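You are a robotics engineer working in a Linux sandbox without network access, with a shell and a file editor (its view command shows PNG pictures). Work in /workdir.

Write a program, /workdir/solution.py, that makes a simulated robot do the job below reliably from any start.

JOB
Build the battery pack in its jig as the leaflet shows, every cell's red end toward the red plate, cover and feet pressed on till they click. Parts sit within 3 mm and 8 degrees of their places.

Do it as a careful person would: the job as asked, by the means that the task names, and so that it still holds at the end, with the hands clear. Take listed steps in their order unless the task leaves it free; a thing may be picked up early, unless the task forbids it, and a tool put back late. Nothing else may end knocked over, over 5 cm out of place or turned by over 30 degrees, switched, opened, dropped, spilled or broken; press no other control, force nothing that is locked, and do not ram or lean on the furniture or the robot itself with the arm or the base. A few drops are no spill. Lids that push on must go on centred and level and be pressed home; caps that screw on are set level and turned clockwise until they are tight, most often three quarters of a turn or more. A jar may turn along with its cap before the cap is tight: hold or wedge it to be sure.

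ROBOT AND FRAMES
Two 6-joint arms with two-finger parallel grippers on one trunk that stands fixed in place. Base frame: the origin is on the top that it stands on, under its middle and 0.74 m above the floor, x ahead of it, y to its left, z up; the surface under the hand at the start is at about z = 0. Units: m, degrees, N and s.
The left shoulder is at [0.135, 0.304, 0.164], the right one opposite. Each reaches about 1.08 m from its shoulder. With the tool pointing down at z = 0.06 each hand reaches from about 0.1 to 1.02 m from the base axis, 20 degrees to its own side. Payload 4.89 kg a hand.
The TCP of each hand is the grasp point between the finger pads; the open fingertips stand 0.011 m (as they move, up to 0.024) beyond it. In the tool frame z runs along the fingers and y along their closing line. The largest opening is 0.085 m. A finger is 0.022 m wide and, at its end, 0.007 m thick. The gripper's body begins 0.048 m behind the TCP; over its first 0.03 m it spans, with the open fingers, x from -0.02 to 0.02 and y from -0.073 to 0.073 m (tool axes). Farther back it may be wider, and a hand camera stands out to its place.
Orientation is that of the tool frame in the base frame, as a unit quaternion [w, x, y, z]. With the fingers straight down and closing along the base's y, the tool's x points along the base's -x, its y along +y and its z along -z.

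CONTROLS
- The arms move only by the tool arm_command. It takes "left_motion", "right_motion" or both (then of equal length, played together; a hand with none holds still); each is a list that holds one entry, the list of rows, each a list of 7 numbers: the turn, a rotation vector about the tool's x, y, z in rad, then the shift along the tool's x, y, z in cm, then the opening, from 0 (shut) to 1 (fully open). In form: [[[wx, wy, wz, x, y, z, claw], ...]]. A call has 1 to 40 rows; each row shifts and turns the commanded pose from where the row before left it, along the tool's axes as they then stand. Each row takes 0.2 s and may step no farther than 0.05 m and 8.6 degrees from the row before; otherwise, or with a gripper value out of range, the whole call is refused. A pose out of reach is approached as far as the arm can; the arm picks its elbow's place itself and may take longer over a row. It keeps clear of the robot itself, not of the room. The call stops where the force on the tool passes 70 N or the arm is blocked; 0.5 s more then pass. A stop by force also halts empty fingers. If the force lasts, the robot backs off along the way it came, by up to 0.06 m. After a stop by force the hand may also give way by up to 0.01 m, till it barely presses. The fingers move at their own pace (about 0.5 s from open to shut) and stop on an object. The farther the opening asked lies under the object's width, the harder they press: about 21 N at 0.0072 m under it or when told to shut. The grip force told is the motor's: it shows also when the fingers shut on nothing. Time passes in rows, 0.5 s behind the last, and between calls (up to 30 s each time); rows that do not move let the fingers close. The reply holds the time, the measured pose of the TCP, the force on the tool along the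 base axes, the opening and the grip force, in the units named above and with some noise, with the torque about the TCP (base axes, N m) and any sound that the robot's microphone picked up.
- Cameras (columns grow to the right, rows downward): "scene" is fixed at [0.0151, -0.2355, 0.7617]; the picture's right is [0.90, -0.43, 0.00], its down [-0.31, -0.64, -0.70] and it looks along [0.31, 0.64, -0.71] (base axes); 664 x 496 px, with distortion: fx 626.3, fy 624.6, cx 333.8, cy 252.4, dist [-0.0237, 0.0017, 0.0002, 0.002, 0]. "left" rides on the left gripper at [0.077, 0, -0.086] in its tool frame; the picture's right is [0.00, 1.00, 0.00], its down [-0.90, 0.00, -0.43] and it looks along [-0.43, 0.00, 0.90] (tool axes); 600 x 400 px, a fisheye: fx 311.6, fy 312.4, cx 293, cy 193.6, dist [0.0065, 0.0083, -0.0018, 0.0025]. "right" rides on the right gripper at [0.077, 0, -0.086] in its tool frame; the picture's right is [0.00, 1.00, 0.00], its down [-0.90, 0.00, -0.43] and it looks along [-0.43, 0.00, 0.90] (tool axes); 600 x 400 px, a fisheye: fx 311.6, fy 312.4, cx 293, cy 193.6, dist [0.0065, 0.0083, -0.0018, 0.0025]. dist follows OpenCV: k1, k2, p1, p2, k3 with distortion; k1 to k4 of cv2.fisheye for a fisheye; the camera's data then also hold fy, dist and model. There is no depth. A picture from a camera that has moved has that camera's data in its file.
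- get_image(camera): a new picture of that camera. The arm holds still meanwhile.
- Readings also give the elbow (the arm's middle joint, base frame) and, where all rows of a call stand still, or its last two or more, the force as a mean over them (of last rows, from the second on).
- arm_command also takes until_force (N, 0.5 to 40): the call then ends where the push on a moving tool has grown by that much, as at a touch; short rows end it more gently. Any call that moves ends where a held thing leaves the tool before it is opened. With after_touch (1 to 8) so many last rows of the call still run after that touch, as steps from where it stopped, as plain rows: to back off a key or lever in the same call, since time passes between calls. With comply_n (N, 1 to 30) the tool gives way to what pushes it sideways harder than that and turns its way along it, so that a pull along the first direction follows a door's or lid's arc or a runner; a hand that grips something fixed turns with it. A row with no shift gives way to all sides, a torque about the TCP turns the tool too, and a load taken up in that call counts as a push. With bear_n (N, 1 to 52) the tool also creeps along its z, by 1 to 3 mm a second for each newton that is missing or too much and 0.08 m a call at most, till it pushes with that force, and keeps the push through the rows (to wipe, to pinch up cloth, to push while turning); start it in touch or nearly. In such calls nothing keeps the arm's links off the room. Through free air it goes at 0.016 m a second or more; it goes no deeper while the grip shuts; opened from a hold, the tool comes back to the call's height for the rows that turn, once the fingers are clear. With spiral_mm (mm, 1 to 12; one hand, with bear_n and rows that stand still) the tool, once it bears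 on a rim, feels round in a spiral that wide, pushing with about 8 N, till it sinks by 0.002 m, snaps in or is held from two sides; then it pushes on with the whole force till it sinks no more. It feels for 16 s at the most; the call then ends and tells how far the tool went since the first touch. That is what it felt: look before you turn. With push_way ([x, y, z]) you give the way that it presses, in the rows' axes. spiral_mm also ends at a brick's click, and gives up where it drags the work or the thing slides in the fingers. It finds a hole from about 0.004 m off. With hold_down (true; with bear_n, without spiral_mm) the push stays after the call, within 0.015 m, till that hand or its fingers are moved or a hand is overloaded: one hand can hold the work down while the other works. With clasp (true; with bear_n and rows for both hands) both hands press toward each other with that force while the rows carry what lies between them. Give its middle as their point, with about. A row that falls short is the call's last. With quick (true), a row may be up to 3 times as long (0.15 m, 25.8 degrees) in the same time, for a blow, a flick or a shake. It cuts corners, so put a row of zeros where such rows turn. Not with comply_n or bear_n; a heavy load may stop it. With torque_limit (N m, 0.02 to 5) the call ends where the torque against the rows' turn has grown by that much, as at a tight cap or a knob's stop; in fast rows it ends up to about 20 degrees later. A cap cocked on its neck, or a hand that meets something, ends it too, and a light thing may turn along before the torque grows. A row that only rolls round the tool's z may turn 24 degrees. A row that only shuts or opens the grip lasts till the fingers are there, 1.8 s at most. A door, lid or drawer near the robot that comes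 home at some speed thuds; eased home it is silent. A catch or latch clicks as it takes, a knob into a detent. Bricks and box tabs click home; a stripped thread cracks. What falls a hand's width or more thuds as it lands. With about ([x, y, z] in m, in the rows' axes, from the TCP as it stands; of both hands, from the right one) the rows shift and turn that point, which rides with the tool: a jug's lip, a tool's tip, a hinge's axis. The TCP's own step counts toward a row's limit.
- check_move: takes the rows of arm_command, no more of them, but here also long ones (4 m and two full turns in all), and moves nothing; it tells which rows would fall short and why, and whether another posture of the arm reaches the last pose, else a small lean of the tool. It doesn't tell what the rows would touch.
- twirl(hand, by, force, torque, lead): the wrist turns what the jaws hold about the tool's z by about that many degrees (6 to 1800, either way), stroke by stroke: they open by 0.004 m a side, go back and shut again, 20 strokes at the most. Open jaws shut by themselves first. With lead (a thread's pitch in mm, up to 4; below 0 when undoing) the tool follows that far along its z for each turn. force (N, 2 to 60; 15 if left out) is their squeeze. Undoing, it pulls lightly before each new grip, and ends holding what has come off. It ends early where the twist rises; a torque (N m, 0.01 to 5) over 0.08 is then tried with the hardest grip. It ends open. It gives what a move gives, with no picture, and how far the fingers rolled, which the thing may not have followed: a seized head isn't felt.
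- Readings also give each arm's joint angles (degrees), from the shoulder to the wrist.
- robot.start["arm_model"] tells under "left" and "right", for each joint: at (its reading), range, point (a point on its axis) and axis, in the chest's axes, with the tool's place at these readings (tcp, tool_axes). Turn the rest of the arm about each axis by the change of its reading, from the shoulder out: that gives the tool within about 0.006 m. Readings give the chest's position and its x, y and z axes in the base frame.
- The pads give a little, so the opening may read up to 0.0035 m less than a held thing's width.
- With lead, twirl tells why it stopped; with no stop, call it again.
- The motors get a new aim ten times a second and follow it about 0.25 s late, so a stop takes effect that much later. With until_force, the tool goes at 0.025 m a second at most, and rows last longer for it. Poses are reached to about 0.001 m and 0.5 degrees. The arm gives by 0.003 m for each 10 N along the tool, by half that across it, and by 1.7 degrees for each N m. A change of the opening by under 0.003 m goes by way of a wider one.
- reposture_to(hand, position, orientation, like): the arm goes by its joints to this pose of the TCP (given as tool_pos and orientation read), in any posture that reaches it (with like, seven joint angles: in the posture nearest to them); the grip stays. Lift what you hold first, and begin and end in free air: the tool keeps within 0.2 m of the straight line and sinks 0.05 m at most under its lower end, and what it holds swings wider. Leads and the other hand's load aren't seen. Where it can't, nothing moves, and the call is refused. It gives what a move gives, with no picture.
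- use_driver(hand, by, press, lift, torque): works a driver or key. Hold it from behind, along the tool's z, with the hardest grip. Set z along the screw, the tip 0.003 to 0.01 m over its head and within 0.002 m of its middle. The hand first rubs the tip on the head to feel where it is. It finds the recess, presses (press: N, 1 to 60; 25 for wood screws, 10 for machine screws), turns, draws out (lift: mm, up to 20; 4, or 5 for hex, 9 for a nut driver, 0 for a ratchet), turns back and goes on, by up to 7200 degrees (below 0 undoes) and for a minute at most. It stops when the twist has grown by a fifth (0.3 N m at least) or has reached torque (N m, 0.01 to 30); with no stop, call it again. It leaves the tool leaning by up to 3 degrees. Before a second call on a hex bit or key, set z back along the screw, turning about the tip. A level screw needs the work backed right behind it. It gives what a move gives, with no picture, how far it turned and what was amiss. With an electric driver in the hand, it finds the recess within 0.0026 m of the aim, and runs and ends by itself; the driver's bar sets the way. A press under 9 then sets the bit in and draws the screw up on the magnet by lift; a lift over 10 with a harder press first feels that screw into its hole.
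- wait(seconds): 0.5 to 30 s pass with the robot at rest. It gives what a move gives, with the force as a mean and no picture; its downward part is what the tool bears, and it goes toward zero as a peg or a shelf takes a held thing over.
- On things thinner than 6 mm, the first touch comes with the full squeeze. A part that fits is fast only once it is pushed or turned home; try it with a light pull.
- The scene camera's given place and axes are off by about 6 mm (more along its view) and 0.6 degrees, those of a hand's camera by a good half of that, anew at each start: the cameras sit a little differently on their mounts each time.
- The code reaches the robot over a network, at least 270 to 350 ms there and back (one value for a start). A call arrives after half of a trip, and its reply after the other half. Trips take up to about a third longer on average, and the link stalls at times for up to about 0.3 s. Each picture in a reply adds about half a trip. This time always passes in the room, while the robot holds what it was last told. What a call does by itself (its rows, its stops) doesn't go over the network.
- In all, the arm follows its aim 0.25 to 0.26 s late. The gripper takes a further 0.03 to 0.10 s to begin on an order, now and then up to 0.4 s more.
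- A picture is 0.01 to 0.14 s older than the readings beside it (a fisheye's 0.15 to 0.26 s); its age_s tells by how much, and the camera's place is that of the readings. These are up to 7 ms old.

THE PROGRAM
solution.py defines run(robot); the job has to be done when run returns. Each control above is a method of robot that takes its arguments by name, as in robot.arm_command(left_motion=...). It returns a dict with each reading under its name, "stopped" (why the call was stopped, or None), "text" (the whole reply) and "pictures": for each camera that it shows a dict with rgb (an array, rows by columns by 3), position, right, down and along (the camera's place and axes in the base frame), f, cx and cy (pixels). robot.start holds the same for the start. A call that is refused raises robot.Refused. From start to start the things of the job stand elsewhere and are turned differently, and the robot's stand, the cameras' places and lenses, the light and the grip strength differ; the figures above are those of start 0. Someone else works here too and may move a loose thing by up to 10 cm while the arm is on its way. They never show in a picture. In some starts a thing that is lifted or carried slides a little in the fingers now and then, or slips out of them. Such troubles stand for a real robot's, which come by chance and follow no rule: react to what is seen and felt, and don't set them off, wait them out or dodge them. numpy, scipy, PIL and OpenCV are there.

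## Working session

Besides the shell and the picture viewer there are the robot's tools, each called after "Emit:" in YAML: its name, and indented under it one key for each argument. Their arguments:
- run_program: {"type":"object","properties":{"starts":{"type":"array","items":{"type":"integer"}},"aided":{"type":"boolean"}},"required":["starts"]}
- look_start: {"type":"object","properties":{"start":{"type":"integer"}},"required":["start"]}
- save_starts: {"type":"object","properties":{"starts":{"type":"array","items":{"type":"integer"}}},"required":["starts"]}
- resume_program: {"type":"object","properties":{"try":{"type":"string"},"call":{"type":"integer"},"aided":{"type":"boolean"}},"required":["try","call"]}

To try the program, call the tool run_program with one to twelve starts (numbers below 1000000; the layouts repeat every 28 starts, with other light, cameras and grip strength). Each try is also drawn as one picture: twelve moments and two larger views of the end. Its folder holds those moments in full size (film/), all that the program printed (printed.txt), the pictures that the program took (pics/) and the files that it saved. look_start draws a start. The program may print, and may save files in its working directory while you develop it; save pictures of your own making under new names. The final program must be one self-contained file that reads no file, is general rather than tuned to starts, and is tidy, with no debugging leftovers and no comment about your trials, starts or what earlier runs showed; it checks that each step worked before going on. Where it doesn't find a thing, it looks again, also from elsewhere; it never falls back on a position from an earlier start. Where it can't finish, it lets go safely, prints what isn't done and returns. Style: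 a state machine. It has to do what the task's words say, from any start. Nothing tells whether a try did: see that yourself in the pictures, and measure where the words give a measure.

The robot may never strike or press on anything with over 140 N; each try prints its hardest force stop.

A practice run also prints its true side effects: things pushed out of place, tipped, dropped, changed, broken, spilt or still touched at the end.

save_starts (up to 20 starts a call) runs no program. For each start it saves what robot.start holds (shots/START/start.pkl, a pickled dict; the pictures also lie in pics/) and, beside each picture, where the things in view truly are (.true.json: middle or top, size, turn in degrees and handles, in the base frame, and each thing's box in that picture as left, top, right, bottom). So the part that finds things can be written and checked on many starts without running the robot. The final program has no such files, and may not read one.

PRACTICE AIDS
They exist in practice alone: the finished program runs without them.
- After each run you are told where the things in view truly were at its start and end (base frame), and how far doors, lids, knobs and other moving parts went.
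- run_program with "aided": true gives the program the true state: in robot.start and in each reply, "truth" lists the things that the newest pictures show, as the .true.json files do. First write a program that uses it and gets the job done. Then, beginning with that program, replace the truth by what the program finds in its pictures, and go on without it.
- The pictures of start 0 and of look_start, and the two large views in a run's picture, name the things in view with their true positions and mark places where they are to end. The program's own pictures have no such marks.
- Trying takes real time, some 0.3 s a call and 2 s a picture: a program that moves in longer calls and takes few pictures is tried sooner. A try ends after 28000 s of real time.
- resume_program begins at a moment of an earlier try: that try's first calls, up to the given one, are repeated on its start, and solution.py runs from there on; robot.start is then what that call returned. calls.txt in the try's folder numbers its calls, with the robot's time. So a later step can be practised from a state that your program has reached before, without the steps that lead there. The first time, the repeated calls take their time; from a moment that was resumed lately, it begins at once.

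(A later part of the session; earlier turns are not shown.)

```bash
cd /workdir; cat src/e_planner.py src/f_bench.py
```

```text
# ---------------------------------------------------------------- planning

CLEAR_HEIGHT = 0.045
HOVER = 0.04
LONGEST_DROP = 8
BOUNDS = Boxes.spanning((-900, -450, -1500, 1500, -100, 1500), (-900, 1500, -1500, -750, -100, 1500))
TRUNK = Boxes.spanning((-300, 80, -220, 220, -100, 130))


def crowding(room):
    """The cost of having little room left."""
    return np.where(room > -0.003, (np.clip(0.025 - room, 0, None) / 0.01) ** 2, np.inf)


def cheapest(costs, most):
    """The indices of so many of the lowest finite costs."""
    order = np.argsort(costs, None)[:most]
    return zip(*np.unravel_index(order[np.isfinite(costs.ravel()[order])], costs.shape))


@dataclass
class Hold:
    """How an arm holds a part: grip is the tool's pose in the part's frame. It is let go by drop over target."""
    arm: Arm
    pinch: Pinch
    grip: np.ndarray
    cost: float
    target: np.ndarray = None
    drop: float = 0

    def hand(self):
        """The room that the hand takes, in the part's frame, as it comes, shuts, opens and goes."""
        opened = hand_boxes(self.pinch.opening)
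        return (opened + opened.at(shift(-0.015 * Z)) + hand_boxes(self.pinch.width * MM)).at(self.grip)


class Planner:
    """Keeps the arms clear of each other, of themselves, of the wall and of the leaflet."""

    def __init__(self, arms):
        self.arms, self.mishaps = arms, {arm: [] for arm in arms}
        leftmost = max(np.max(arm.linkage.links(arm.joints, WIDEST), (0, 1))[1] for arm in arms)
        self.room = BOUNDS + Boxes.spanning((-900, 900, leftmost / MM + 80, 1500, -100, 1500),
                                            (520, 900, -900, 900, -100, 270))

    def furnish(self, jig):
        self.room = BOUNDS + ROOM.at(jig)

    def other(self, arm):
        return self.arms[1 - self.arms.index(arm)]

    def margin(self, arm, joints, opening, their_joints=None, hands_meet=False):
        """The least room left anywhere, in metres. The other arm is parked unless its joints are given."""
        linkage, guards, other = arm.linkage, Linkage.GUARDS, self.other(arm)
        spare = linkage.travel_left(joints)
        valid = spare > -0.02
        a, b = linkage.links(joints[valid], opening)
        i, j = Linkage.OWN_PAIRS
        own = capsule_gaps((a[:, i], b[:, i], guards[i]), (a[:, j], b[:, j], guards[j])).min(-1)
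        theirs = np.broadcast_to(PARKED[other.side] if their_joints is None else their_joints, joints.shape)
        between = capsule_gaps((a[:, :, None], b[:, :, None], guards[:, None]),
                               (*other.linkage.links(theirs[valid][:, None], other.opening), guards))
        between[:, Linkage.HAND:, Linkage.HAND:] += hands_meet
        points = a[:, :, None] + (b - a)[:, :, None] * np.linspace(0, 1, 4)[:, None]
        room = (self.room.distance(points).min(-1) - Linkage.RADII).min(-1) - 0.004
        trunk = (TRUNK.distance(points).min(-1) - Linkage.RADII)[:, Linkage.FOREARM:].min(-1)
        bench = (points[..., 2].min(-1) - Linkage.RADII)[:, Linkage.SHOULDER:Linkage.FINGERS].min(-1) - 0.03
        spare[valid] = np.min([spare[valid], own, between.min((-1, -2)), room, trunk, bench], 0)
        return np.nan_to_num(spare, nan=-1)

    def awkwardness(self, arm, stages, opening, steepest=56):
        """The cost of each tool pose of stages[0], which is reached by way of the other stages."""
        tools = stages[0]
        slant = np.degrees(np.arccos(np.clip(-tools[..., 2, 2], -1, 1)))
        costs, fine = np.full(slant.shape, np.inf), slant < steepest
        room = self.margin(arm, arm.linkage.joints(np.stack(stages)[:, fine]), opening).min(0)
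        costs[fine] = (slant[fine] / 30) ** 2 + crowding(room)
        for mishap in self.mishaps[arm]:
            apart = np.hypot(norm((tools - mishap)[..., :3, 3]) / 0.015, norm(norm((tools - mishap)[..., :3, :3])) / 0.6)
            costs += np.where(apart < 0.15, np.inf, 6 * np.exp(-apart ** 2))
        return costs

    def lifted(self, arm, tools, height, opening):
        """The tools so much higher: straight up or, where that is cramped, back along the fingers."""
        up = raised(tools, height)
        back = tools @ shift(height / np.minimum(tools[..., 2, 2:3], -0.5) * Z)
        rooms = [self.margin(arm, arm.linkage.joints(poses), opening) for poses in (up, back)]
        return np.where((rooms[0] < np.minimum(rooms[1] - MM, 2 * MM))[:, None, None], back, up)

    # -- ways through the air

    def routes(self, arm, goal):
        """Free ways to the goal joints, the shortest first, each as tool poses a row apart."""
        start, other = arm.linkage.joints(arm.aim), self.other(arm)
        start = arm.joints if np.isnan(start).any() else start
        opening = max(arm.opening, arm.width)
        body = hand_boxes(opening)
        corners = (body if arm.load is None else body + arm.load).corners()
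        solid = self.room if other.load is None else self.room + other.load.at(other.pose)

        def rooms(joints):
            tools = arm.linkage.tool(joints)
            points = corners @ np.swapaxes(tools[:, :3, :3], 1, 2) + tools[:, None, :3, 3]
            return np.stack([self.margin(arm, joints, opening, other.joints),
                             points[..., 2].min(-1) - CLEAR_HEIGHT + 0.014, solid.distance(points).min(-1)], -1)

        ends = np.array([start, goal])
        allowed = rooms(ends) - 0.003

        def free(a, b):
            joints = np.linspace(a, b, int(abs(b - a).max() / 3) + 3)
            away = abs(joints[:, None] - ends).max(-1)[..., None] * 0.0003
            return (rooms(joints) >= np.minimum((allowed + away).min(1), 0.012)).all()

        for stops in self.detours(arm, start, goal):
            stops = [start, *stops, goal]
            if all(free(a, b) for a, b in zip(stops, stops[1:])):
                yield [pose for a, b in zip(stops, stops[1:]) for pose in self.steps(arm, a, b)]

    def detours(self, arm, start, goal):
        """Lists of joint poses to pass on the way, the shortest first."""
        yield []
        linkage, random = arm.linkage, np.random.default_rng(0)
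        ends = linkage.tool(np.array([start, goal]))
        for height in (0.03, 0.08, 0.15):
            above = linkage.joints(raised(ends, height))
            if not np.isnan(above).any():
                yield list(above)
        blend = random.uniform(0, 1, (600, 2, 6))
        stops = start + (goal - start) * np.sort(blend, 1)
        stops += random.normal(size=blend.shape) * (12, 12, 18, 15, 12, 10) * random.uniform(0.2, 2, (600, 1, 1))
        stops[::2, 1] = stops[::2, 0]
        stops = stops[(self.margin(arm, stops, WIDEST, self.other(arm).joints) > 0.012).all(-1)]
        length = norm(stops[:, 0] - start) + norm(stops[:, 1] - stops[:, 0]) + norm(goal - stops[:, 1])
        yield from stops[np.argsort(length)[:120]]

    @staticmethod
    def steps(arm, start, goal):
        for rows in count(1):
            poses = arm.linkage.tool(np.linspace(start, goal, rows + 1))
            moves = untwist(inverse(poses[:-1]) @ poses[1:])
            if norm(moves[:, :3]).max() < 0.04 and norm(moves[:, 3:]).max() < np.radians(7.5):
                return list(poses[1:])

    # -- poses to look and to press from

    def viewpoints(self, arm, target, distance, unlike):
        """Tool poses that put the target before the camera, from other sides than the pictures in unlike."""
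        yaw, pitch, roll = np.array(list(product(range(0, 360, 15), (-25, -12, 0, 12, 25), (-25, -12, 0, 12, 25)))).T
        poses = shift(target) @ turn(Z, yaw) @ turn(Y, -pitch) @ turn(X, roll) @ DOWN
        sight = np.array([-np.sin(0.3), 0, np.cos(0.3)])
        poses = poses @ shift(-sight * distance - CAMERA)
        joints, sights = arm.linkage.joints(poses), poses[:, :3, :3] @ sight
        fine = self.margin(arm, joints, WIDEST) > 0.015
        fine &= hand_boxes(WIDEST).at(poses).corners()[..., 2].min(-1) > CLEAR_HEIGHT
        costs = np.degrees(np.arccos(-sights[:, 2])) / 10 + abs(joints - arm.joints).max(-1) / 60
        for picture in unlike:
            costs += 4 * (poses[:, :3, 1] @ picture.pose[:3, 0] > 0.4)
            costs += 3 * np.exp(-(norm(sights - unit(target - picture.eye)) / 0.3) ** 2)
        return [poses[index] for index in cheapest(np.where(fine, costs, np.inf), 4)]

    def touches(self, arm, point, things):
        """Tool poses that rest the shut fingertips on the point, the handiest first."""
        yaw, lean = np.array(list(product(range(0, 360, 15), range(-40, 41, 10)))).T
        poses = shift(point) @ turn(Z, yaw) @ turn(Y, lean) @ shift(-0.011 * np.sign(lean)[:, None] * X)
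        poses = poses @ DOWN @ shift(-fingertip(0) * Z)
        costs = self.awkwardness(arm, [poses, raised(poses, 0.025)], 0) + (lean / 17) ** 2
        costs += abs(arm.linkage.joints(poses) - arm.joints).max(-1) / 60
        fine = hand_boxes(0).at(poses).gap(things) > 0.7 * MM
        return [poses[index] for index in cheapest(np.where(fine, costs, np.inf), 4)]

    # -- ways to hold a part

    def picks(self, arm, pinch, part, things):
        """The pinch's grips, and what it costs to take the part up with each."""
        grips, costs = pinch.grips(part.kind.half)
        if pinch.flat and part.pose[2, 2] > 0.7:
            return grips[:0], costs[:0]
        tools = part.pose @ grips
        lifted = self.lifted(arm, tools, max(CLEAR_HEIGHT - part.kind.underside(part.pose), 0.02), pinch.opening)
        costs = costs + self.awkwardness(arm, [tools, tools @ shift(-HOVER * Z), lifted], pinch.opening)
        grips, costs, tools = (values[np.isfinite(costs)] for values in (grips, costs, tools))
        fine = hand_boxes(pinch.opening).at(tools).gap(things) > MM
        return grips[fine], costs[fine]

    def placings(self, arm, pinch, grips, costs, part, targets, things, most_drop):
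        """Holds, with these grips, that put the part on one of the targets and touch no things."""
        tools = targets[:, None] @ grips
        lifted = raised(tools, CLEAR_HEIGHT - part.kind.underside(targets)[:, None])
        costs = costs + self.awkwardness(arm, [tools, lifted], pinch.opening)
        costs += np.nan_to_num(abs(arm.linkage.joints(tools) - arm.linkage.joints(part.pose @ grips)).max(-1)) / 300
        hand = hand_boxes((pinch.width + 4) * MM) + hand_boxes(pinch.width * MM)
        drops = np.arange(0, most_drop + 0.1, 0.5) * MM
        for t, g in cheapest(costs, 40):
            fits = hand.at(raised(tools[t, g], drops)).gap(things) > 0.7 * MM
            if fits.any():
                drop = drops[fits.argmax()]
                yield Hold(arm, pinch, grips[g], costs[t, g] + drop / (4 * MM), targets[t], drop)

    def carries(self, part, targets, things, most_drop):
        """The holds with which one arm takes the part to one of the targets, best first."""
        holds = []
        for pinch, arm in product(part.kind.pinches, self.arms):
            if all(hold.cost > pinch.cost for hold in holds):
                holds += self.placings(arm, pinch, *self.picks(arm, pinch, part, things), part, targets, things, most_drop)
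        return sorted(holds, key=lambda hold: hold.cost)

    def relay(self, part, targets, things):
        """Two holds, if there are any: one takes the part up and hands it to the other, which puts it on a target."""
        kind, pairs = part.kind, []
        for giver, taker in (self.arms, self.arms[::-1]):
            gives = [Hold(giver, pinch, grip, cost) for pinch in kind.pinches
                     for grip, cost in zip(*self.picks(giver, pinch, part, things))]
            takes = [hold for pinch in kind.pinches if not pinch.flat for hold in
                     self.placings(taker, pinch, *pinch.grips(kind.half), part, targets, things, kind.drop)]
            pairs += product(*(sorted(holds, key=lambda hold: hold.cost)[:30] for holds in (gives, takes)))
        pairs.sort(key=lambda pair: pair[0].cost + pair[1].cost)
        for give, take in islice((pair for pair in pairs if pair[0].hand().gap(pair[1].hand()) > 1.5 * MM), 8):
            give.target = self.meeting(part, give, take)
            if give.target is not None:
                return [give, take]
        return []

    def meeting(self, part, give, take):
        """A pose of the part, low over the bench, at which both arms can hold it."""
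        middle = Rotation.align_vectors(Z[None], -(give.grip + take.grip)[None, :3, 2])[0].as_rotvec()
        draws = np.random.default_rng(0).uniform((0.25, 0, 0.06, 0, -12, -12), (0.45, 0.35, 0.1, 360, 12, 12), (1000, 6))
        poses = shift(draws[:, :3]) @ turn(Z, draws[:, 3]) @ turn(X, draws[:, 4]) @ turn(Y, draws[:, 5])
        poses = poses @ twist(np.r_[0, 0, 0, middle])
        giving, taking, coming = (hold.arm.linkage.joints(poses @ hold.grip @ shift(-back * Z))
                                  for hold, back in ((give, 0), (take, 0), (take, 1.5 * HOVER)))
        room = np.min([self.margin(give.arm, giving, give.pinch.opening, taking, hands_meet=True),
                       self.margin(take.arm, taking, take.pinch.opening, giving, hands_meet=True),
                       self.margin(take.arm, coming, take.pinch.opening, giving)], 0)
        costs = crowding(room - 0.01) + norm(draws[:, :3] - part.pose[:3, 3]) / 0.1 + draws[:, 2] / 0.03
        costs += self.awkwardness(give.arm, [poses @ give.grip], give.pinch.opening, 65)
        costs += self.awkwardness(take.arm, [poses @ take.grip], take.pinch.opening, 65)
        costs[part.kind.underside(poses) < CLEAR_HEIGHT] = np.inf
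        return next((poses[index] for index in cheapest(costs, 1)), None)


# ---------------------------------------------------------------- what is on the bench

# The kinds that are hardest to mistake come first, so that their places are ruled out for the others.
KINDS = (CELL, COVER, PLATES['red'], PLATES['yellow'], PLATES['blue'], BOARD, FUSE, PLATES['black'], FOOT)
# The heights, in millimetres, at which a fallen part is looked for.
SUPPORTS = (0, 4, 8, 12, 16, 21, 26, 30)


def levelled(pose):
    """The pose turned, by as little as it takes, until one of its axes is upright."""
    axis = max((*pose[:3, :3].T, *-pose[:3, :3].T), key=lambda axis: axis[2])
    return nudge(pose, np.r_[0, 0, 0, unit(np.cross(axis, Z)) * np.arccos(min(axis[2], 1))])


class Bench:
    """The jig, the loose parts and the seats, as far as they have been seen.

    upset holds the kinds of which one may have fallen; hints are places that need another look.
    """
    CELL_SIZE = 4 * MM

    def __init__(self):
        self.jig, self.bare = None, 0
        self.parts, self.hints, self.upset = [], [], set()
        self.seats = seats()

    def loose(self, kind):
        return [part for part in self.parts if part.kind is kind]

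    def missing(self, kind):
        return max(sum(seat.kind is kind and seat.part is None for seat in self.seats) - len(self.loose(kind)), 0)

    def forget(self, part):
        self.parts = [other for other in self.parts if other is not part]
        self.upset.add(part.kind)

    def fill(self, seat, part):
        self.forget(part)
        seat.part = Part(seat.kind, self.jig @ seat.pose)
        self.upset = set(filter(self.missing, self.upset))

    def things(self, but=None, fixed=TOP + SHELL):
        """Boxes round everything that the fingers must not touch."""
        parts = self.parts + [seat.part for seat in self.seats if seat.part]
        return sum((part.box for part in parts if part is not but), fixed.at(self.jig))

    def occupant(self, seat):
        """A loose part that has come to lie in or just over the seat."""
        for part in self.loose(seat.kind):
            for pose in self.jig @ seat.pose @ seat.kind.symmetries:
                off = difference(part.pose, pose)
                if norm(off[:2]) < 4 * MM and off[2] < 10 * MM and norm(off[3:]) < np.radians(22):
                    return part
        return None

    def clearings(self, part):
        """Poses in which the part would rest on the bare bench with room all round, upright or as it lay."""
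        points = sheet(self.jig, *BENCH, 0, self.CELL_SIZE)
        room = cv2.distanceTransform(np.pad(np.uint8(self.bare > 0.5), 1), cv2.DIST_L2, 3)[1:-1, 1:-1] * self.CELL_SIZE
        room = np.minimum(room, self.things(part, ROOM + SHELL).distance(points))
        places = []
        for point in sorted(points[room > part.kind.half.max() + 0.018], key=lambda point: norm(point - part.pose[:3, 3])):
            if len(places) < 10 and all(norm(point - place) > 0.05 for place in places):
                places.append(point)
        lying = shift(-part.pose[:3, 3]) @ levelled(part.pose)
        rests = [UPRIGHT[0]] + [lying] * int(lying[2, 2] < 0.5)
        return [np.array([shift(place - part.kind.underside(rest) * Z) @ turn(Z, yaw) @ rest
                          for place in places for yaw in range(0, 360, 30)]).reshape(-1, 4, 4) for rest in rests]

    def measure(self, part, pictures):
        """Fits the part to the pictures that show it best. From 0 to 1, how well they agree; None if too few do."""
        kind, blind = part.kind, self.things(but=part)
        key = kind.figure(part.pose, part.pose[:3, 3] + Z)[0].box.at(part.pose).corners()
        views = [picture for picture in pictures if picture.shows(key).mean() > 0.7]
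        views = sorted(views, key=lambda picture: picture.pixel_size(part.pose[:3, 3]))[:4]
        if len(views) < 2:
            return None
        if part.fallen:
            levers = np.sqrt(dot(kind.half, kind.half) - kind.half ** 2)
            match = fit(kind, part.pose, views, looseness(part.pose, (2, 2, 2), np.degrees(3 * MM / levers)), blind)
            level = levelled(match.pose)
            support = min((0, kind.stands * MM), key=lambda height: abs(height - kind.underside(level)))
            if abs(support - kind.underside(level)) < 2.5 * MM:
                lying = fit(kind, raised(level, support - kind.underside(level)), views, kind.sliding, blind)
                match = lying if lying.found > match.found - 0.06 else match
        else:
            match = fit(kind, part.pose, views, kind.sliding, blind)
        part.pose = match.pose
        if kind.telltale and abs(part.pose[2, 2]) < 0.5:
            part.pose = right_way_up(kind, part.pose, views)
        return match.found * np.median([tint(kind, part.pose, view) for view in views])

    def possible(self, part):
        """Whether the part would lie clear of the jig and of the known parts or, if it fell, at most rest on them."""
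        if part.fallen:
            return part.box.gap(self.things(part, TOP + JIG_PLATE)) > -2.5 * MM
        return part.box.gap(self.things(part, SHELL)) > 2 * MM

    def candidates(self, kind, pictures):
        for rest, fallen in [(UPRIGHT[0], False)] + [(rest, True) for rest in kind.rests if kind in self.upset]:
            key = kind.figure(rest, Z)[0]
            like_shell = key.colour == 'black' and key.shape != 'window'
            taken = self.things(fixed=ROOM + (SHELL if like_shell else JIG_PLATE))
            supports = SUPPORTS if fallen else [kind.stands]
            for pose in spot(kind, rest, supports, pictures, self.jig, taken, self.missing(kind) + 3):
                yield Part(kind, pose, fallen)

    def survey(self, pictures):
        """Forgets the loose parts that the pictures contradict, and adds the missing ones that they show."""
        self.hints = []
        share, worth = mosaic(pictures, sheet(self.jig, *BENCH, 0, self.CELL_SIZE), bareness)
        self.bare = np.where(worth > 0.05, share, self.bare)
        for part in list(self.parts):
            pose, score = part.pose, self.measure(part, pictures)
            part.pose = pose
            if score is not None and score < 0.3:
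                self.forget(part)
        for kind in filter(self.missing, KINDS):
            scores = {part: self.measure(part, pictures) for part in self.candidates(kind, pictures)}
            for part in sorted(scores, key=lambda part: 0.05 * part.fallen - (scores[part] or 0)):
                if self.missing(kind) and self.possible(part):
                    if (scores[part] or 0) > kind.least_score:
                        self.parts.append(part)
                    elif scores[part] is None or scores[part] > 0.35:
                        self.hints.append(part.pose[:3, 3])
```

```bash
cd /workdir; cat src/g_job.py
```

```text
# ---------------------------------------------------------------- the job

class State(Enum):
    FIND_JIG = auto()
    CALIBRATE = auto()
    SEARCH = auto()
    PLAN = auto()
    APPROACH = auto()
    GRASP = auto()
    CARRY = auto()
    HAND_OVER = auto()
    SET_DOWN = auto()
    INSERT = auto()
    PRESS = auto()
    CHECK = auto()
    RECOVER = auto()
    FINISH = auto()
    DONE = auto()


# Where to try next, in millimetres across and along a part, when it lands on the rim of its seat.
FEELERS = ((0, 0), (0, 0), (0.8, 0), (-0.8, 0), (0, 1), (0, -1), (1.4, 0.8), (-1.4, -0.8), (1.4, -0.8), (-1.4, 0.8))
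MOST_SETBACKS = 8
MOST_LOOKS = 20


class Job:
    """The state machine: each state is a method that returns the next state, or raises Trouble."""

    def __init__(self, robot):
        self.link = Link(robot)
        self.arms = [Arm(self.link, side) for side in ('left', 'right')]
        self.planner, self.bench = Planner(self.arms), Bench()
        self.calibrated = False
        self.pictures = []      # taken since anything on the bench was last moved
        self.lead = None        # where the part that is looked for was last
        self.doubted = None     # the last part that did not look right from the hand over it
        self.part = None
        self.hold = None        # how the part is, or is about to be, held
        self.goals = []         # what the part is being carried to: the next hold, the seat or (None) the bench
        self.setbacks = 0       # since the last part was seated
        self.clicks = 0         # heard until then

    def run(self, state=State.FIND_JIG):
        while state is not State.DONE:
            state = self.step(state)

    def step(self, state):
        try:
            return getattr(self, state.name.lower())()
        except Trouble as trouble:
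            print(f'{state.name}: {trouble}')
            self.setbacks += 1
            return State.RECOVER if self.setbacks < MOST_SETBACKS else State.FINISH

    @property
    def seat(self):
        return next((seat for seat in self.bench.seats if seat.part is None), None)

    # -- moving and looking

    def move(self, arm, joints, onward=()):
        """Takes the arm to the joints through free air, if it could also go on through onward. Tells whether it went."""
        for poses in islice(self.planner.routes(arm, joints), 4):
            if arm.reaches([*poses, *onward]):
                arm.follow(poses)
                return True
        return False

    def park(self, arm):
        if abs(arm.joints - PARKED[arm.side]).max() > 5 and not self.move(arm, np.array(PARKED[arm.side], float)):
            raise Trouble(f'the {arm.side} arm finds no way aside')

    def travel(self, arm, pose, *onward):
        """Moves the tool to the pose, with the other arm out of the way. What proves out of reach is remembered."""
        if self.planner.other(arm).load is None:
            self.park(self.planner.other(arm))
        self.arm = arm
        went = self.move(arm, arm.linkage.joints(pose), onward)
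        if not went:
            self.planner.mishaps[arm].append(onward[0] if onward else pose)
        return went

    def rise(self, arm):
        """Lifts the hand and its load, gently at first, until they are clear of all that is on the bench."""
        opening = max(arm.opening, arm.width)
        hand = hand_boxes(opening)
        height = CLEAR_HEIGHT - (hand if arm.load is None else hand + arm.load).at(arm.aim).corners()[:, 2].min()
        if height > 0:
            way = difference(self.planner.lifted(arm, arm.aim[None], height, opening)[0], arm.aim)[:3]
            heights = np.unique(np.cumsum(np.minimum(np.arange(3, 20), 10) * MM).clip(0, height))
            arm.follow(shift(heights[:, None] / height * way) @ arm.aim, rest=0)

    def look(self, target, distance, arms=None, unlike=()):
        """A picture of the target, if one can be had."""
        for arm in arms or (self.arm, self.planner.other(self.arm)):
            for pose in self.planner.viewpoints(arm, target, distance, unlike):
                arm.opening = WIDEST
                if self.travel(arm, pose):
                    return [arm.picture()]
        return []

    # -- gripping and pressing

    def holding(self, hold):
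        return -3.5 * MM < hold.arm.width - hold.pinch.width * MM < 1.5 * MM

    def confirm(self, hold):
        if not self.holding(hold):
            raise Trouble(f'the {self.part.kind.name} is not between the fingers')

    def take(self, hold, pose):
        """Brings the open fingers round the part at the pose, and shuts them."""
        arm, tool = hold.arm, pose @ hold.grip
        arm.slide(tool @ shift(-0.015 * Z), step=0.01, rest=1)
        goal = tool
        if arm.feel(tool, 6, 0.005):
            short = -(inverse(tool) @ arm.pose)[2, 3]
            if short > 2 * MM:
                self.planner.mishaps[arm].append(tool)
                raise Trouble('the fingers met something')
            goal = tool @ shift(-(short + MM) * Z)
        arm.settle(goal, goal, (1, 0.5, 1, 1, 1, 1))
        # The fingers centre and square the part; it keeps its place only in the plane of the pads.
        hold.grip = hold.grip @ twist(untwist(inverse(tool) @ arm.pose) * (1, 0, 1, 0, 1, 0))
        arm.set_opening(0)
        if not self.holding(hold):
            self.planner.mishaps[arm].append(tool)
        self.confirm(hold)
        arm.load = self.part.kind.box.at(inverse(hold.grip))

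    def let_go(self):
        hold, self.hold = self.hold, None
        hold.arm.load = None
        hold.arm.set_opening(max(hold.arm.width, hold.pinch.width * MM) + 4 * MM)
        self.rise(hold.arm)

    def push(self, point, force, middle=None):
        """Presses on the point with the shut fingertips. Returns how far over it they stopped.

        Given the part's middle, an end that stands high is also drawn toward it, off the rib that it has caught on.
        """
        things = self.bench.things(but=self.part)
        for arm in (self.arm, self.planner.other(self.arm)):
            for touch in self.planner.touches(arm, point, things):
                arm.opening = 0
                if self.travel(arm, raised(touch, max(CLEAR_HEIGHT - point[2], 0.015)), touch):
                    arm.slide(raised(touch, 0.013), step=0.006, rest=0)
                    arm.feel(raised(touch, -0.006), force, 0.002)
                    height = difference(arm.pose, touch)[2]
                    arm.aim = arm.pose
                    if middle is not None and height > 3 * MM:
                        drawn = np.arange(6)[:, None] * MM * unit((middle - point) * (1, 1, 0))
                        arm.play(shift(drawn - 4 * MM * Z) @ arm.aim, free=False)
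                    self.rise(arm)
                    return height
        raise Trouble(f'the {self.seat.name} cannot be reached to press it')

    # -- states

    def find_jig(self):
        """Finds the jig in the first pictures or, failing that, in a sweep over the bench."""
        first = [arm.first_picture for arm in self.arms]
        sweep = (picture for y in (0.2, 0.4, 0, 0.3, -0.2) for picture in self.look(np.array([0.3, y, 0]), 0.33))
        for picture in chain([] if self.setbacks else first, sweep):
            jig, score = spot_jig(picture)
            jig, marks, _ = max((adjust(jig @ turn(Z, yaw), [picture], 5 * MM) for yaw in ALONG), key=lambda way: way[1])
            if score > 0.3 and marks >= 3:
                self.bench.jig = jig
                self.planner.furnish(jig)
                return State.CALIBRATE
        raise Trouble('the jig was not found')

    def calibrate(self):
        """Measures on the shell's marks how each camera sits, and makes the two arms agree about the jig."""
        jigs, self.pictures = [], []
        for arm in self.arms:
            jig, pictures = self.bench.jig, []
            for *place, distance in ((0, 0.08, 0.18), (0.03, 0, 0.22), (0, -0.08, 0.18), (-0.02, 0.04, 0.17), (0.02, -0.05, 0.2)):
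                pictures += self.look(carry(jig, (*place, 0)), distance, [arm], pictures)
            for reach in (8 * MM, 3 * MM):
                jig, marks, miss = adjust(jig, pictures, reach, [arm.camera])
            note('calibrated', arm.side, len(pictures), marks, round(miss, 2), (untwist(arm.camera.mount) * 1000).round(1), (untwist(jig) * 1000).round(1))
            if marks < 15 or miss > 0.7:
                raise Trouble(f'the {arm.side} camera does not see the marks in the shell well enough')
            grid = sheet(jig, *BENCH, 0, 0.01)
            arm.camera.grey *= np.median(np.vstack([picture.colours(grid)[picture.shows(grid)] for picture in pictures]), 0)
            jigs.append(jig)
            self.pictures += pictures
        self.bench.jig = nudge(jigs[0], difference(jigs[1], jigs[0]) / 2)
        self.planner.furnish(self.bench.jig)
        for arm, jig in zip(self.arms, jigs):
            arm.camera.stand = self.bench.jig @ inverse(jig)
            arm.aim = arm.camera.stand @ arm.aim
        self.calibrated = True
        return State.SEARCH

    def search(self):
        """Looks at the lead from three sides, then wherever the bench is least known, until nothing is missing."""
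        bench, lead = self.bench, self.lead
        grid = sheet(bench.jig, *BENCH, 0.01, 0.02)
        likely = (self.planner.room.distance(grid) > 0) * (1 if lead is None else np.exp(-norm(grid - lead) / 0.15))
        tried = np.zeros(grid.shape[:2])
        for looks in range(1, MOST_LOOKS + 1):
            views = tried + sum(picture.shows(grid) & (norm(grid - picture.eye) < 0.36) for picture in self.pictures)
            need = cv2.GaussianBlur(0.4 ** views * likely, (0, 0), 3, borderType=cv2.BORDER_CONSTANT)
            need += sum(np.exp(-norm(grid - hint) / 0.02) for hint in bench.hints) * 0.2 ** tried
            near = lead is not None and looks <= 3
            target = lead if near else grid[np.unravel_index(need.argmax(), need.shape)]
            tried += norm(grid - target) < 0.05
            self.pictures += self.look(target, 0.2 if near else 0.26, unlike=self.pictures[-2 if near else -1:])
            if looks >= (6 if lead is None else 3) and self.pictures:
                bench.survey(self.pictures)
                if not any(map(bench.missing, KINDS)):
                    break
        note('searched', looks, [(kind.name, bench.missing(kind)) for kind in KINDS if bench.missing(kind)])
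        self.pictures, self.lead, bench.hints = [], None, []
        return State.PLAN

    def plan(self):
        """Chooses the next part and its way: straight to the seat, from hand to hand, or first to a better place."""
        seat, bench, planner = self.seat, self.bench, self.planner
        if seat is None:
            return State.FINISH
        kind, targets = seat.kind, bench.jig @ seat.pose @ seat.kind.symmetries
        occupant = bench.occupant(seat)
        if seat.presses < 2 and (occupant or kind in bench.upset and bench.missing(kind)):
            self.part = occupant or Part(kind, bench.jig @ seat.pose)
            return State.PRESS
        seat.presses = 0
        waiting = [bench.occupant(other) for other in bench.seats if other.part is None]
        parts = [occupant] if occupant else [part for part in bench.loose(kind) if part not in waiting]
        if not parts:
            bench.upset.add(kind)
            raise Trouble(f'the {seat.name} was not found')
        for group in ([part for part in parts if part.fallen], [part for part in parts if not part.fallen]):
            ways = [(hold, part) for part in group for hold in planner.carries(part, targets, bench.things(but=part), kind.drop)]
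            if ways:
                self.hold, self.part = min(ways, key=lambda way: way[0].cost + 1.5 * (way[0].arm is not self.arm))
                self.goals = [seat]
                return State.APPROACH
            for self.part in group:
                if holds := self.roundabout(self.part, targets):
                    self.hold, *self.goals = holds
                    return State.APPROACH
        raise Trouble(f'there is no way to take the {kind.name} to its seat')

    def roundabout(self, part, targets):
        """A first hold and the goals that follow it, for a part that no hand can take straight to its seat."""
        kind, planner, things = part.kind, self.planner, self.bench.things(but=part)
        if holds := planner.relay(part, targets, things):
            return [*holds, self.seat]
        for places in self.bench.clearings(part):
            for hold in planner.carries(part, places, things, LONGEST_DROP)[:12]:
                there = Part(kind, hold.target)
                if planner.carries(there, targets, things, kind.drop) or planner.relay(there, targets, things) \
                        or there.pose[2, 2] < 0.5 and planner.carries(there, self.bench.clearings(there)[0], things, LONGEST_DROP):
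                    return [hold, None]
        return []

    def approach(self):
        """Hovers over the part and makes sure that it is still there, unless a new search has just confirmed that."""
        hold, part = self.hold, self.part
        arm, pick = hold.arm, part.pose @ hold.grip
        arm.set_opening(hold.pinch.opening)
        note(self.seat.name, arm.side, 'pinch', part.kind.pinches.index(hold.pinch), 'cost %.1f drop %.1f' % (hold.cost, hold.drop * 1000), [type(g).__name__ for g in self.goals])
        if not self.travel(arm, pick @ shift(-HOVER * Z), pick, *self.planner.lifted(arm, pick[None], 0.04, arm.opening)):
            return State.PLAN
        match = fit(part.kind, part.pose, [arm.picture()], part.kind.sliding, self.bench.things(but=part))
        note('  hover', (difference(match.pose, part.pose) * 1000).round(1)[[0, 1, 5]], round(match.seen, 2), round(match.found, 2), true_near(self, match.pose))
        if match.found > 0.5 and Part(part.kind, match.pose).apart(part) < 3.5 * MM:
            part.pose = match.pose
        elif self.doubted is None or self.doubted.apart(part) > 2 * MM:
            self.doubted = part
            raise Trouble(f'the {part.kind.name} is not where it was seen')
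        self.doubted = None
        return State.GRASP

    def grasp(self):
        self.take(self.hold, self.part.pose)
        self.rise(self.hold.arm)
        self.confirm(self.hold)
        return State.CARRY

    def carry(self):
        """Takes the part over its next goal."""
        hold, goal = self.hold, self.goals[0]
        place = hold.target @ hold.grip
        above = raised(place, max(CLEAR_HEIGHT - self.part.kind.underside(hold.target), 0))
        if not self.travel(hold.arm, above, place):
            raise Trouble(f'the {hold.arm.side} arm cannot take the {self.part.kind.name} there')
        self.confirm(hold)
        return State.SET_DOWN if goal is None else State.INSERT if goal is self.seat else State.HAND_OVER

    def hand_over(self):
        giver, taker = self.hold, self.goals[0]
        pose = giver.arm.pose @ inverse(giver.grip)
        taker.arm.opening = taker.pinch.opening
        if not self.travel(taker.arm, pose @ taker.grip @ shift(-1.5 * HOVER * Z), pose @ taker.grip):
            raise Trouble(f'the {taker.arm.side} hand cannot reach the other')
        self.confirm(giver)
        idle = taker
        try:
            self.take(taker, pose)
            self.hold, self.goals, idle = taker, self.goals[1:], giver
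        finally:
            idle.arm.load = None
            idle.arm.set_opening(idle.pinch.opening)
            idle.arm.slide(idle.arm.aim @ shift(-1.5 * HOVER * Z), step=0.006)
        self.confirm(taker)
        return State.CARRY

    def set_down(self):
        """Stands the part on the bench, to be found and taken anew."""
        hold = self.hold
        place = raised(hold.target @ hold.grip, hold.drop)
        hold.arm.slide(raised(place, 0.01), step=0.01)
        hold.arm.feel(place if hold.drop else raised(place, -2 * MM), 3, 0.002)
        self.let_go()
        self.bench.forget(self.part)
        self.lead, self.part = hold.target[:3, 3], None
        self.setbacks += 1
        return State.SEARCH

    def insert(self):
        """Looks once more at the shell and at the part in the fingers, then feels the part into its seat."""
        hold, seat = self.hold, self.seat
        arm, kind = hold.arm, seat.kind
        picture, held = arm.picture(), arm.pose @ inverse(hold.grip)
        match = fit(kind, held, [picture], looseness(arm.pose, (2, 0.3, 1.5), (0.3, 5, 0.5)))
        slid = difference(match.pose, held)
        unslid = fit(kind, held, [picture], looseness(arm.pose, (0.5, 0.3, 0.5), (0.3, 0.7, 0.5)))
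        if match.seen > 0.25 and match.found > max(0.6, unslid.found + 0.15) and (norm(slid[:3]) > 3.5 * MM or norm(slid[3:]) > np.radians(6)):
            hold.grip = inverse(match.pose) @ arm.pose
        jig, marks, _ = adjust(self.bench.jig, [picture], 2 * MM)
        target = shift(0.7 * (marks >= 3) * difference(jig @ seat.pose, hold.target)[:3]) @ hold.target
        note('  w', arm.width, 'in hand', (untwist(inverse(arm.pose) @ match.pose @ inverse(held) @ arm.pose) * 1000).round(1), round(match.seen, 2), round(match.found, 2), round(unslid.found, 2), 'jig', marks, (difference(target, hold.target)[:2] * 1000).round(1), true_near(self, held))
        place = target @ hold.grip
        height = seat.rim + 1.5 * MM - kind.underside(target)
        arm.slide(raised(place, height), step=0.01)
        arm.settle(raised(place, height), target, np.maximum(kind.slack, (0.5, 0.5, 0, 0, 0, 0)))
        for across, along in FEELERS:
            aside = shift(target[:3, :2] @ (across * MM, along * MM)) @ place
            arm.slide(raised(aside, height), step=0.002, rest=0)
            arm.feel(raised(aside, hold.drop or -3 * MM), 8, 0.001)
            self.confirm(hold)
            height = difference(arm.pose, place)[2] + 1.5 * MM
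            note('  feel', round(hold.drop * 1000, 1), (difference(arm.pose, place)[:3] * 1000).round(1), 'clicks', self.link.clicks)
            if height < hold.drop + 3 * MM:
                break
        if height > hold.drop + 4.5 * MM:
            raise Trouble(f'the {seat.name} does not go in')
        if kind is CELL:
            arm.settle(raised(place, hold.drop), target, kind.slack)
        self.part.pose = target
        self.let_go()
        return State.PRESS

    def press(self):
        """Presses the part home, at its ends too if it stands proud, and tells by touch that it is there."""
        seat, kind = self.seat, self.seat.kind
        seat.presses += 1
        middle, *ends = carry(self.bench.jig @ seat.pose, kind.thumbs * kind.half)
        force = 20 if kind.snaps else 6
        height = self.push(middle, force)
        for firmer in (1.5, 2):
            note('  press %.1f' % (height * 1000), 'clicks', self.link.clicks)
            if height > 1.5 * MM or kind.snaps and height > -2.5 * MM and self.link.clicks == self.clicks:
                for end in ends:
                    h = self.push(end, firmer * force, None if kind.snaps else middle)
                    note('   end %.1f' % (h * 1000))
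                height = self.push(middle, firmer * force)
        if abs(height) > 2.2 * MM:
            raise Trouble(f'the {seat.name} ' + ('stands proud' if height > 0 else 'is not in its seat'))
        if kind.snaps and self.link.clicks == self.clicks:
            print(f'the {seat.name} is down, but no click was heard')
        return State.CHECK

    def check(self):
        """Looks at the seated part; a black one does not stand out, and the touch has to do."""
        seat, kind, arm = self.seat, self.seat.kind, self.arm
        pose, pictures = self.bench.jig @ seat.pose, []
        while kind.patches[0].colour != 'black':
            if pictures:
                pictures += self.look(pose[:3, 3], 0.17, unlike=pictures) or pictures[-1:]
            else:
                arm.opening = 0.03
                arm.slide(raised(arm.aim, 0.015))
                pictures = [arm.picture()]
            match = fit(kind, pose, pictures, looseness(pose, (1, 1, 1), (2, 2, 2)), self.bench.things(but=self.part))
            note('  seated', (difference(match.pose, pose) * 1000).round(1), round(match.seen, 2), round(match.found, 2), true_near(self, pose, 0.008))
            if match.found > 0.68 and match.seen > 0.3 and norm(difference(match.pose, pose)[:3]) < 2.5 * MM:
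                break
            if len(pictures) == 3:
                raise Trouble(f'the {seat.name} does not look right in its seat')
        self.bench.fill(seat, self.part)
        self.part, self.setbacks, self.clicks = None, 0, self.link.clicks
        return State.PLAN

    def recover(self):
        """Sets down what is still held, or else withdraws and looks for the part anew."""
        if not self.calibrated:
            return State.FIND_JIG
        hold, part = self.hold, self.part
        for arm in self.arms:
            arm.aim = arm.pose
        if part is not None:
            self.lead = part.pose[:3, 3]
        if hold and hold.arm.load is not None and self.holding(hold):
            self.rise(hold.arm)
            things = self.bench.things(but=part)
            for places in self.bench.clearings(part):
                ways = self.planner.placings(hold.arm, hold.pinch, hold.grip[None], 0, part, places, things, LONGEST_DROP)
                if way := min(ways, key=lambda way: way.cost, default=None):
                    self.hold, self.goals = way, [None]
                    return State.CARRY
        self.stand_down()
        if part is not None:
            self.bench.forget(part)
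        self.part = None
        return State.SEARCH

    def stand_down(self):
        """Lowers a held part until it rests on something, lets go, and lifts both hands clear."""
        if self.hold:
            arm = self.hold.arm
            if arm.load is not None:
                self.lead = (arm.pose @ inverse(self.hold.grip))[:3, 3] * (1, 1, 0) + 0.01 * Z
                if self.holding(self.hold):
                    arm.feel(raised(arm.aim, -arm.load.at(arm.aim).corners()[:, 2].min()), 4, 0.004)
            self.let_go()
        for arm in self.arms:
            self.rise(arm)

    def finish(self):
        for step in (self.stand_down, *(partial(self.park, arm) for arm in self.arms)):
            try:
                step()
            except Trouble as trouble:
                print(f'FINISH: {trouble}')
        undone = [seat.name for seat in self.bench.seats if seat.part is None]
        print(f'Not done: {", ".join(undone)}.' if undone else 'The battery pack is built.')
        return State.DONE


def run(robot):
    Job(robot).run()
```

```bash
cd /workdir; cat dev/hook.py dev/snap.py dev/x.py dev/sub.py dev/build.py dev/vis.py dev/fake.py dev/u4.py; ls runs | tail -40
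```

```text
# ---- dev hook
import time, sys, builtins, traceback
np.set_printoptions(suppress=True, linewidth=200)
_out=open('out.txt','w')
def note(*a): builtins.print(*a,file=_out,flush=True)
def print(*a,**k):
    if 'file' in k: return builtins.print(*a,**k)
    builtins.print(*a); note('!!',*a)
class Spy:
    def __init__(s, robot): s.r=robot; s.start=robot.start; s.Refused=robot.Refused; s.n=0; s.log=open('log.txt','w'); s.truth=robot.start.get('truth')
    def __getattr__(s, name):
        def f(**kw):
            s.n+=1
            rep=getattr(s.r,name)(**kw)
            if 'truth' in rep: s.truth=rep['truth']
            opt={k:(v if 'motion' not in k else len(v[0])) for k,v in kw.items()}
            h='left' if 'left_motion' in kw else 'right'
            if f'{h}_tool_pos' in rep:
                extra=[l for l in rep['text'].split('\n') if not l.startswith(('left','right','time','chest'))]
                print(s.n,name,opt,'t',rep['time'],'pos',rep[h+'_tool_pos'],'F',rep[h+'_contact_force'],'w',rep[h+'_gripper_width'],rep[h+'_gripper_force'],rep['stopped'],extra,file=s.log,flush=True)
            else: print(s.n,name,opt,rep['text'][:200].replace('\n',' ') if name!='get_image' else '',file=s.log,flush=True)
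            return rep
        return f
_picture=Arm.picture
def _pic(self):
    p=_picture(self); os.makedirs('pk',exist_ok=True)
    d=dict(p.data); d['rgb']=cv2.imencode('.png',d['rgb'])[1]
    pickle.dump(dict(data=d,side=self.side,pose=self.pose,width=self.width,mount=self.camera.mount,stand=self.camera.stand,grey=self.camera.grey,truth=self.link.robot.truth),open(f'pk/{self.link.robot.n}.pkl','wb'))
    return p
Arm.picture=_pic
_step=Job.step
def _st(self,state):
    spy=self.link.robot
    print('==',spy.n,state.name,self.seat and self.seat.name,'cpu %.0f'%time.process_time(),file=spy.log,flush=True)
    os.makedirs('snap',exist_ok=True)
    Packer(open(f'snap/{spy.n}_{state.name}.pkl','wb')).dump((self,state.name,self.link.clicks,{k:v for k,v in self.link.readings.items() if k!='pictures'}))
    if state.name in globals().get('STOP',()): return State.DONE
    if 'meddle' in globals():
        state=meddle(self,state) or state
    return _step(self,state)
Job.step=_st
def true_near(job,pose,reach=0.02):
    T=[t for t in (job.link.robot.truth or []) if norm(np.array(t['centre'])-pose[:3,3])<reach and 'shell' not in t['name']]
    return [(t['name'][:8],(np.array(t['centre'])*1000-pose[:3,3]*1000).round().astype(int).tolist(),t['tilt'],t['yaw']) for t in T]
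def run(robot):
    spy=Spy(robot); res=globals().get('RESUME')
    if res:
        link=Link(spy); job,state,link.clicks,_=unpack(res,link); state=State[state]
        spy.n=int(os.path.basename(res).split('_')[0])
    else: job,state=Job(spy),State.FIND_JIG
    job.run(state)
import pickle, os, io
class Packer(pickle.Pickler):
    def persistent_id(s,o):
        if isinstance(o,type) and globals().get(o.__name__) is o and o.__module__==Job.__module__: return ('class',o.__name__)
        if isinstance(o,Kind): return ('kind',KINDS.index(o))
        if isinstance(o,Pinch): return next(('pinch',i,k.pinches.index(o)) for i,k in enumerate(KINDS) if o in k.pinches)
        if isinstance(o,Link): return ('link',)
        if isinstance(o,Picture): return ('none',)
class Unpacker(pickle.Unpickler):
    def persistent_load(s,p):
        return globals()[p[1]] if p[0]=='class' else KINDS[p[1]] if p[0]=='kind' else KINDS[p[1]].pinches[p[2]] if p[0]=='pinch' else s.link if p[0]=='link' else None
def unpack(path,link=None):
    u=Unpacker(open(path,'rb')); u.link=link; job,state,clicks,readings=u.load(); job.pictures=[]; return job,state,clicks,readings
RESUME='/workdir/runs/026_start14/snap/125_APPROACH.pkl'
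def run(robot):
    spy=Spy(robot); link=Link(spy); job,state,link.clicks,_=unpack(RESUME,link); L,R=job.arms; P=job.planner; part=job.part
    note(part.pose[:3,3])
    R.set_opening(0.045)
    def grip(az,c,d,lean): return part.pose@Pinch((az,),40,d,(lean,),2.5,corner=-c).grips(part.kind.half)[0][0]
    sg=1 if part.pose[0,0]>0 else -1
    for az in (0,180):
        s=sg*(1 if az==0 else -1)
        ok=job.travel(R,grip(az,6,7.2,50*s)@shift(-0.06*Z)); note('az',az,ok)
        if not ok: continue
        for c,d in ((6,7.2),(8,5.5)):
            for lean in (45,50,55,60):
                t=grip(az,c,d,lean*s); h=t@shift(-0.05*Z)
                R.play(R.line(h,0.02),rest=2)
                a=link.call('check_move',right_motion=[R.rows([t])])['text'][:130]
                b=link.call('check_move',right_motion=[R.rows(R.line(t,0.005))])['text'][:130]
                st=R.play(R.line(t,0.005),rest=3,free=False)
                note(az,c,lean,(untwist(inverse(t)@R.pose)*1000).round(1),st,R.reading('contact_force'),'\n   ',a,'\n   ',b)
                R.aim=R.pose; R.play(R.line(h,0.01),rest=1)
import glob
def sub(k,a,b):
    p=glob.glob(f'/workdir/src/{k}_*.py')[0] if len(k)==1 else k
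    s=open(p).read(); assert s.count(a)>=1,(p,a); open(p,'w').write(s.replace(a,b))
def between(k,a,b,new):
    """replace from the start of a up to (not including) b"""
    p=glob.glob(f'/workdir/src/{k}_*.py')[0]
    s=open(p).read(); i=s.index(a); j=s.index(b,i+1) if b else len(s); open(p,'w').write(s[:i]+new+s[j:])
import sys,glob
parts=sorted(glob.glob('/workdir/src/[a-z]_*.py'))
src=''.join(open(p).read() for p in parts)
open('/workdir/dev/core.py','w').write(src)
out=src+''.join('\n\n'+open(p).read() for p in sys.argv[1:])
open('/workdir/solution.py','w').write(out.rstrip()+'\n')
import sys,pickle,glob,json,time; sys.path.insert(0,'/workdir/dev')
from core import *
import core
exec(open('/workdir/dev/snap.py').read())
core.note=print; core.true_near=lambda *a:''
def save(name, rgb): cv2.imwrite(f'/workdir/view/{name}.png', np.ascontiguousarray(rgb[..., ::-1]))
def show(pic,k=1): return cv2.resize((255*np.clip(pic.rgb/pic.camera.grey*0.55,0,1)**0.75).astype(np.uint8),None,fx=k,fy=k,interpolation=cv2.INTER_CUBIC)
def draw(im,pic,kind,pose,k=1,col=(255,0,255)):
    for p in kind.figure(pose,pic.eye):
        for u in pic.pixels(p.outline(pose,pic.eye)[0]): cv2.circle(im,tuple(np.int32((u+0.5)*k)),1 if k>2 else 0,col,-1)
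def crop(pic,kind,poses,size=300,txt=''):
    c=pic.pixels(poses[0][:3,3]); r=max(kind.half.max()*1.25,0.016)/pic.pixel_size(poses[0][:3,3]); k=size/2/r
    M=np.array([[k,0,size/2-k*c[0]],[0,k,size/2-k*c[1]]]); im=cv2.warpAffine(show(pic),M,(size,size),flags=cv2.INTER_CUBIC)
    for pose,col in zip(poses,[(255,0,255),(0,255,0),(255,255,0)]):
        for p in kind.figure(pose,pic.eye):
            for u in pic.pixels(p.outline(pose,pic.eye)[0]): cv2.circle(im,tuple(np.int32(np.rint(M@[*u,1]))),1,col,-1)
    cv2.putText(im,txt,(2,14),0,0.45,(255,255,0)); return im
def tile(ims,n=6,name='a'):
    ims=list(ims); ims+=[ims[0]*0]*(-len(ims)%n); save(name,np.vstack([np.hstack(ims[i:i+n]) for i in range(0,len(ims),n)]))
def yaw(T): return np.degrees(np.arctan2(T[1,0],T[0,0]))
def pose_of(st,h):
    T=shift(st[h+'_tool_pos']); T[:3,:3]=Rotation.from_quat(np.roll(st[h+'_orientation'],-1)).as_matrix(); return T
np.set_printoptions(suppress=True, linewidth=200)
def rundir(r):
    a,_,b=str(r).partition('_'); return glob.glob(f'/workdir/runs/{int(a):03d}_start{b or "*"}')[0]
def loadpic(r,n,mount=None):
    d=pickle.load(open(f'{rundir(r)}/pk/{n}.pkl','rb')); d['data']['rgb']=cv2.imdecode(d['data']['rgb'],1)
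    c=Camera(d['data']); c.grey=d['grey']; c.stand=d.get('stand',np.eye(4)); c.mount=d['mount'] if mount is None else mount
    p=Picture(d['data'],c,hand_boxes(d['width']).at(d['pose'])); p.tool=d['pose']; p.truth=d['truth']; p.side=d['side']; p.n=n; p.width=d['width']; return p
def picnums(r): return sorted(int(f.split('/')[-1][:-4]) for f in glob.glob(rundir(r)+'/pk/*.pkl'))
def zoom(p,pt,r=0.028,size=300,txt=''):
    c=p.pixels(np.array(pt)); k=size/2/(r/p.pixel_size(np.array(pt)))
    M=np.array([[k,0,size/2-k*c[0]],[0,k,size/2-k*c[1]]]); im=cv2.warpAffine(show(p),M,(size,size),flags=cv2.INTER_CUBIC); cv2.putText(im,txt,(2,14),0,0.45,(255,255,0)); return im
def marks(r,state):
    return [(int(l.split()[1]),' '.join(l.split()[3:])) for l in open(rundir(r)+'/log.txt') if l.startswith('==') and l.split()[2]==state]

def loadjob(r,name):
    class L: pass
    l=L(); job,state,l.clicks,l.readings=unpack(f'{rundir(r)}/snap/{name}.pkl',l); return job
from vis import *
class FakeRobot:
    Refused=ValueError
    def __init__(s,n): s.start=pickle.load(open(f'/workdir/shots/{n}/start.pkl','rb'))
def truth(n):
    T={}
    for f in glob.glob(f'/workdir/shots/{n}/pics/*.true.json'):
        for t in json.load(open(f))['things']: T[(t['name'],tuple(t['centre']))]=t
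    return list(T.values())
def part_of(t):
    n=t['name']; y=t['yaw']
    if 'contact plate' in n: k=PLATES[n.split()[0]]
    elif 'thermal fuse' in n: k=FUSE; y+=90
    elif 'protection' in n: k=BOARD; y+=90
    elif 'lithium cell' in n: k=CELL; y+=90
    elif n=='pack cover': k=COVER; y+=90
    elif n=='pack foot': k=FOOT
    else: return None
    return Part(k,shift([*t['centre'][:2],k.stands*MM+k.half[2]])@turn(Z,y))
def world(n):
    return shift([0.2396,0.42 if n%28 in(12,15,16,20,22) else 0.22,0]),[p for p in map(part_of,truth(n)) if p]
def describe(t):
    pk=t.part.pose@t.grip; pl=t.target@t.grip
    return f"{t.arm.side[0]}{'E' if t.pinch.cost else ''}{np.degrees(np.arccos(-pk[2,2].clip(-1,1))):.0f}/{np.degrees(np.arccos(-pl[2,2].clip(-1,1))):.0f}d{t.drop*1000:.0f}c{t.cost:.0f}"
from fake import *
for n in map(int,sys.argv[1:]) if sys.argv[1:] else range(28):
    job=Job(FakeRobot(n)); J,parts=world(n); job.planner.furnish(J); b=job.bench; b.jig=J; b.parts=parts; o=[]; t0=time.time()
    b.bare=np.ones(sheet(J,*BENCH,0,b.CELL_SIZE).shape[:2])
    for seat in b.seats:
        try: job.plan()
        except Trouble as t: o.append(seat.name+':NONE'); b.fill(seat,b.loose(seat.kind)[0]); continue
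        h=job.hold; pk=job.part.pose@h.grip; pl=h.target@h.grip; job.arm=h.arm
        o.append(f"{h.arm.side[0]}{seat.kind.pinches.index(h.pinch) or ''}:{np.degrees(np.arccos(-pk[2,2].clip(-1,1))):.0f}/{np.degrees(np.arccos(-pl[2,2].clip(-1,1))):.0f}d{h.drop*1000:.0f}c{h.cost:.0f}"+('' if job.goals==[seat] else 'ROUND%d'%len(job.goals)))
        b.fill(seat,job.part)
    print(n,*o,f'{time.time()-t0:.0f}s',flush=True)
015_start7
016_start0
016_start1
016_start10
016_start11
016_start13
016_start15
016_start17
016_start2
016_start8
016_start9
017_start1
017_start15
018_start1
019_start0
019_start13
019_start9
020_start0
021_start14
022_start0
022_start1
023_start1
024_start14
024_start16
024_start19
024_start22
025_start22
026_start12
026_start14
026_start15
026_start22
027_start14
028_start28
028_start31
028_start33
028_start36
028_start38
028_start42
028_start45
028_start48
```

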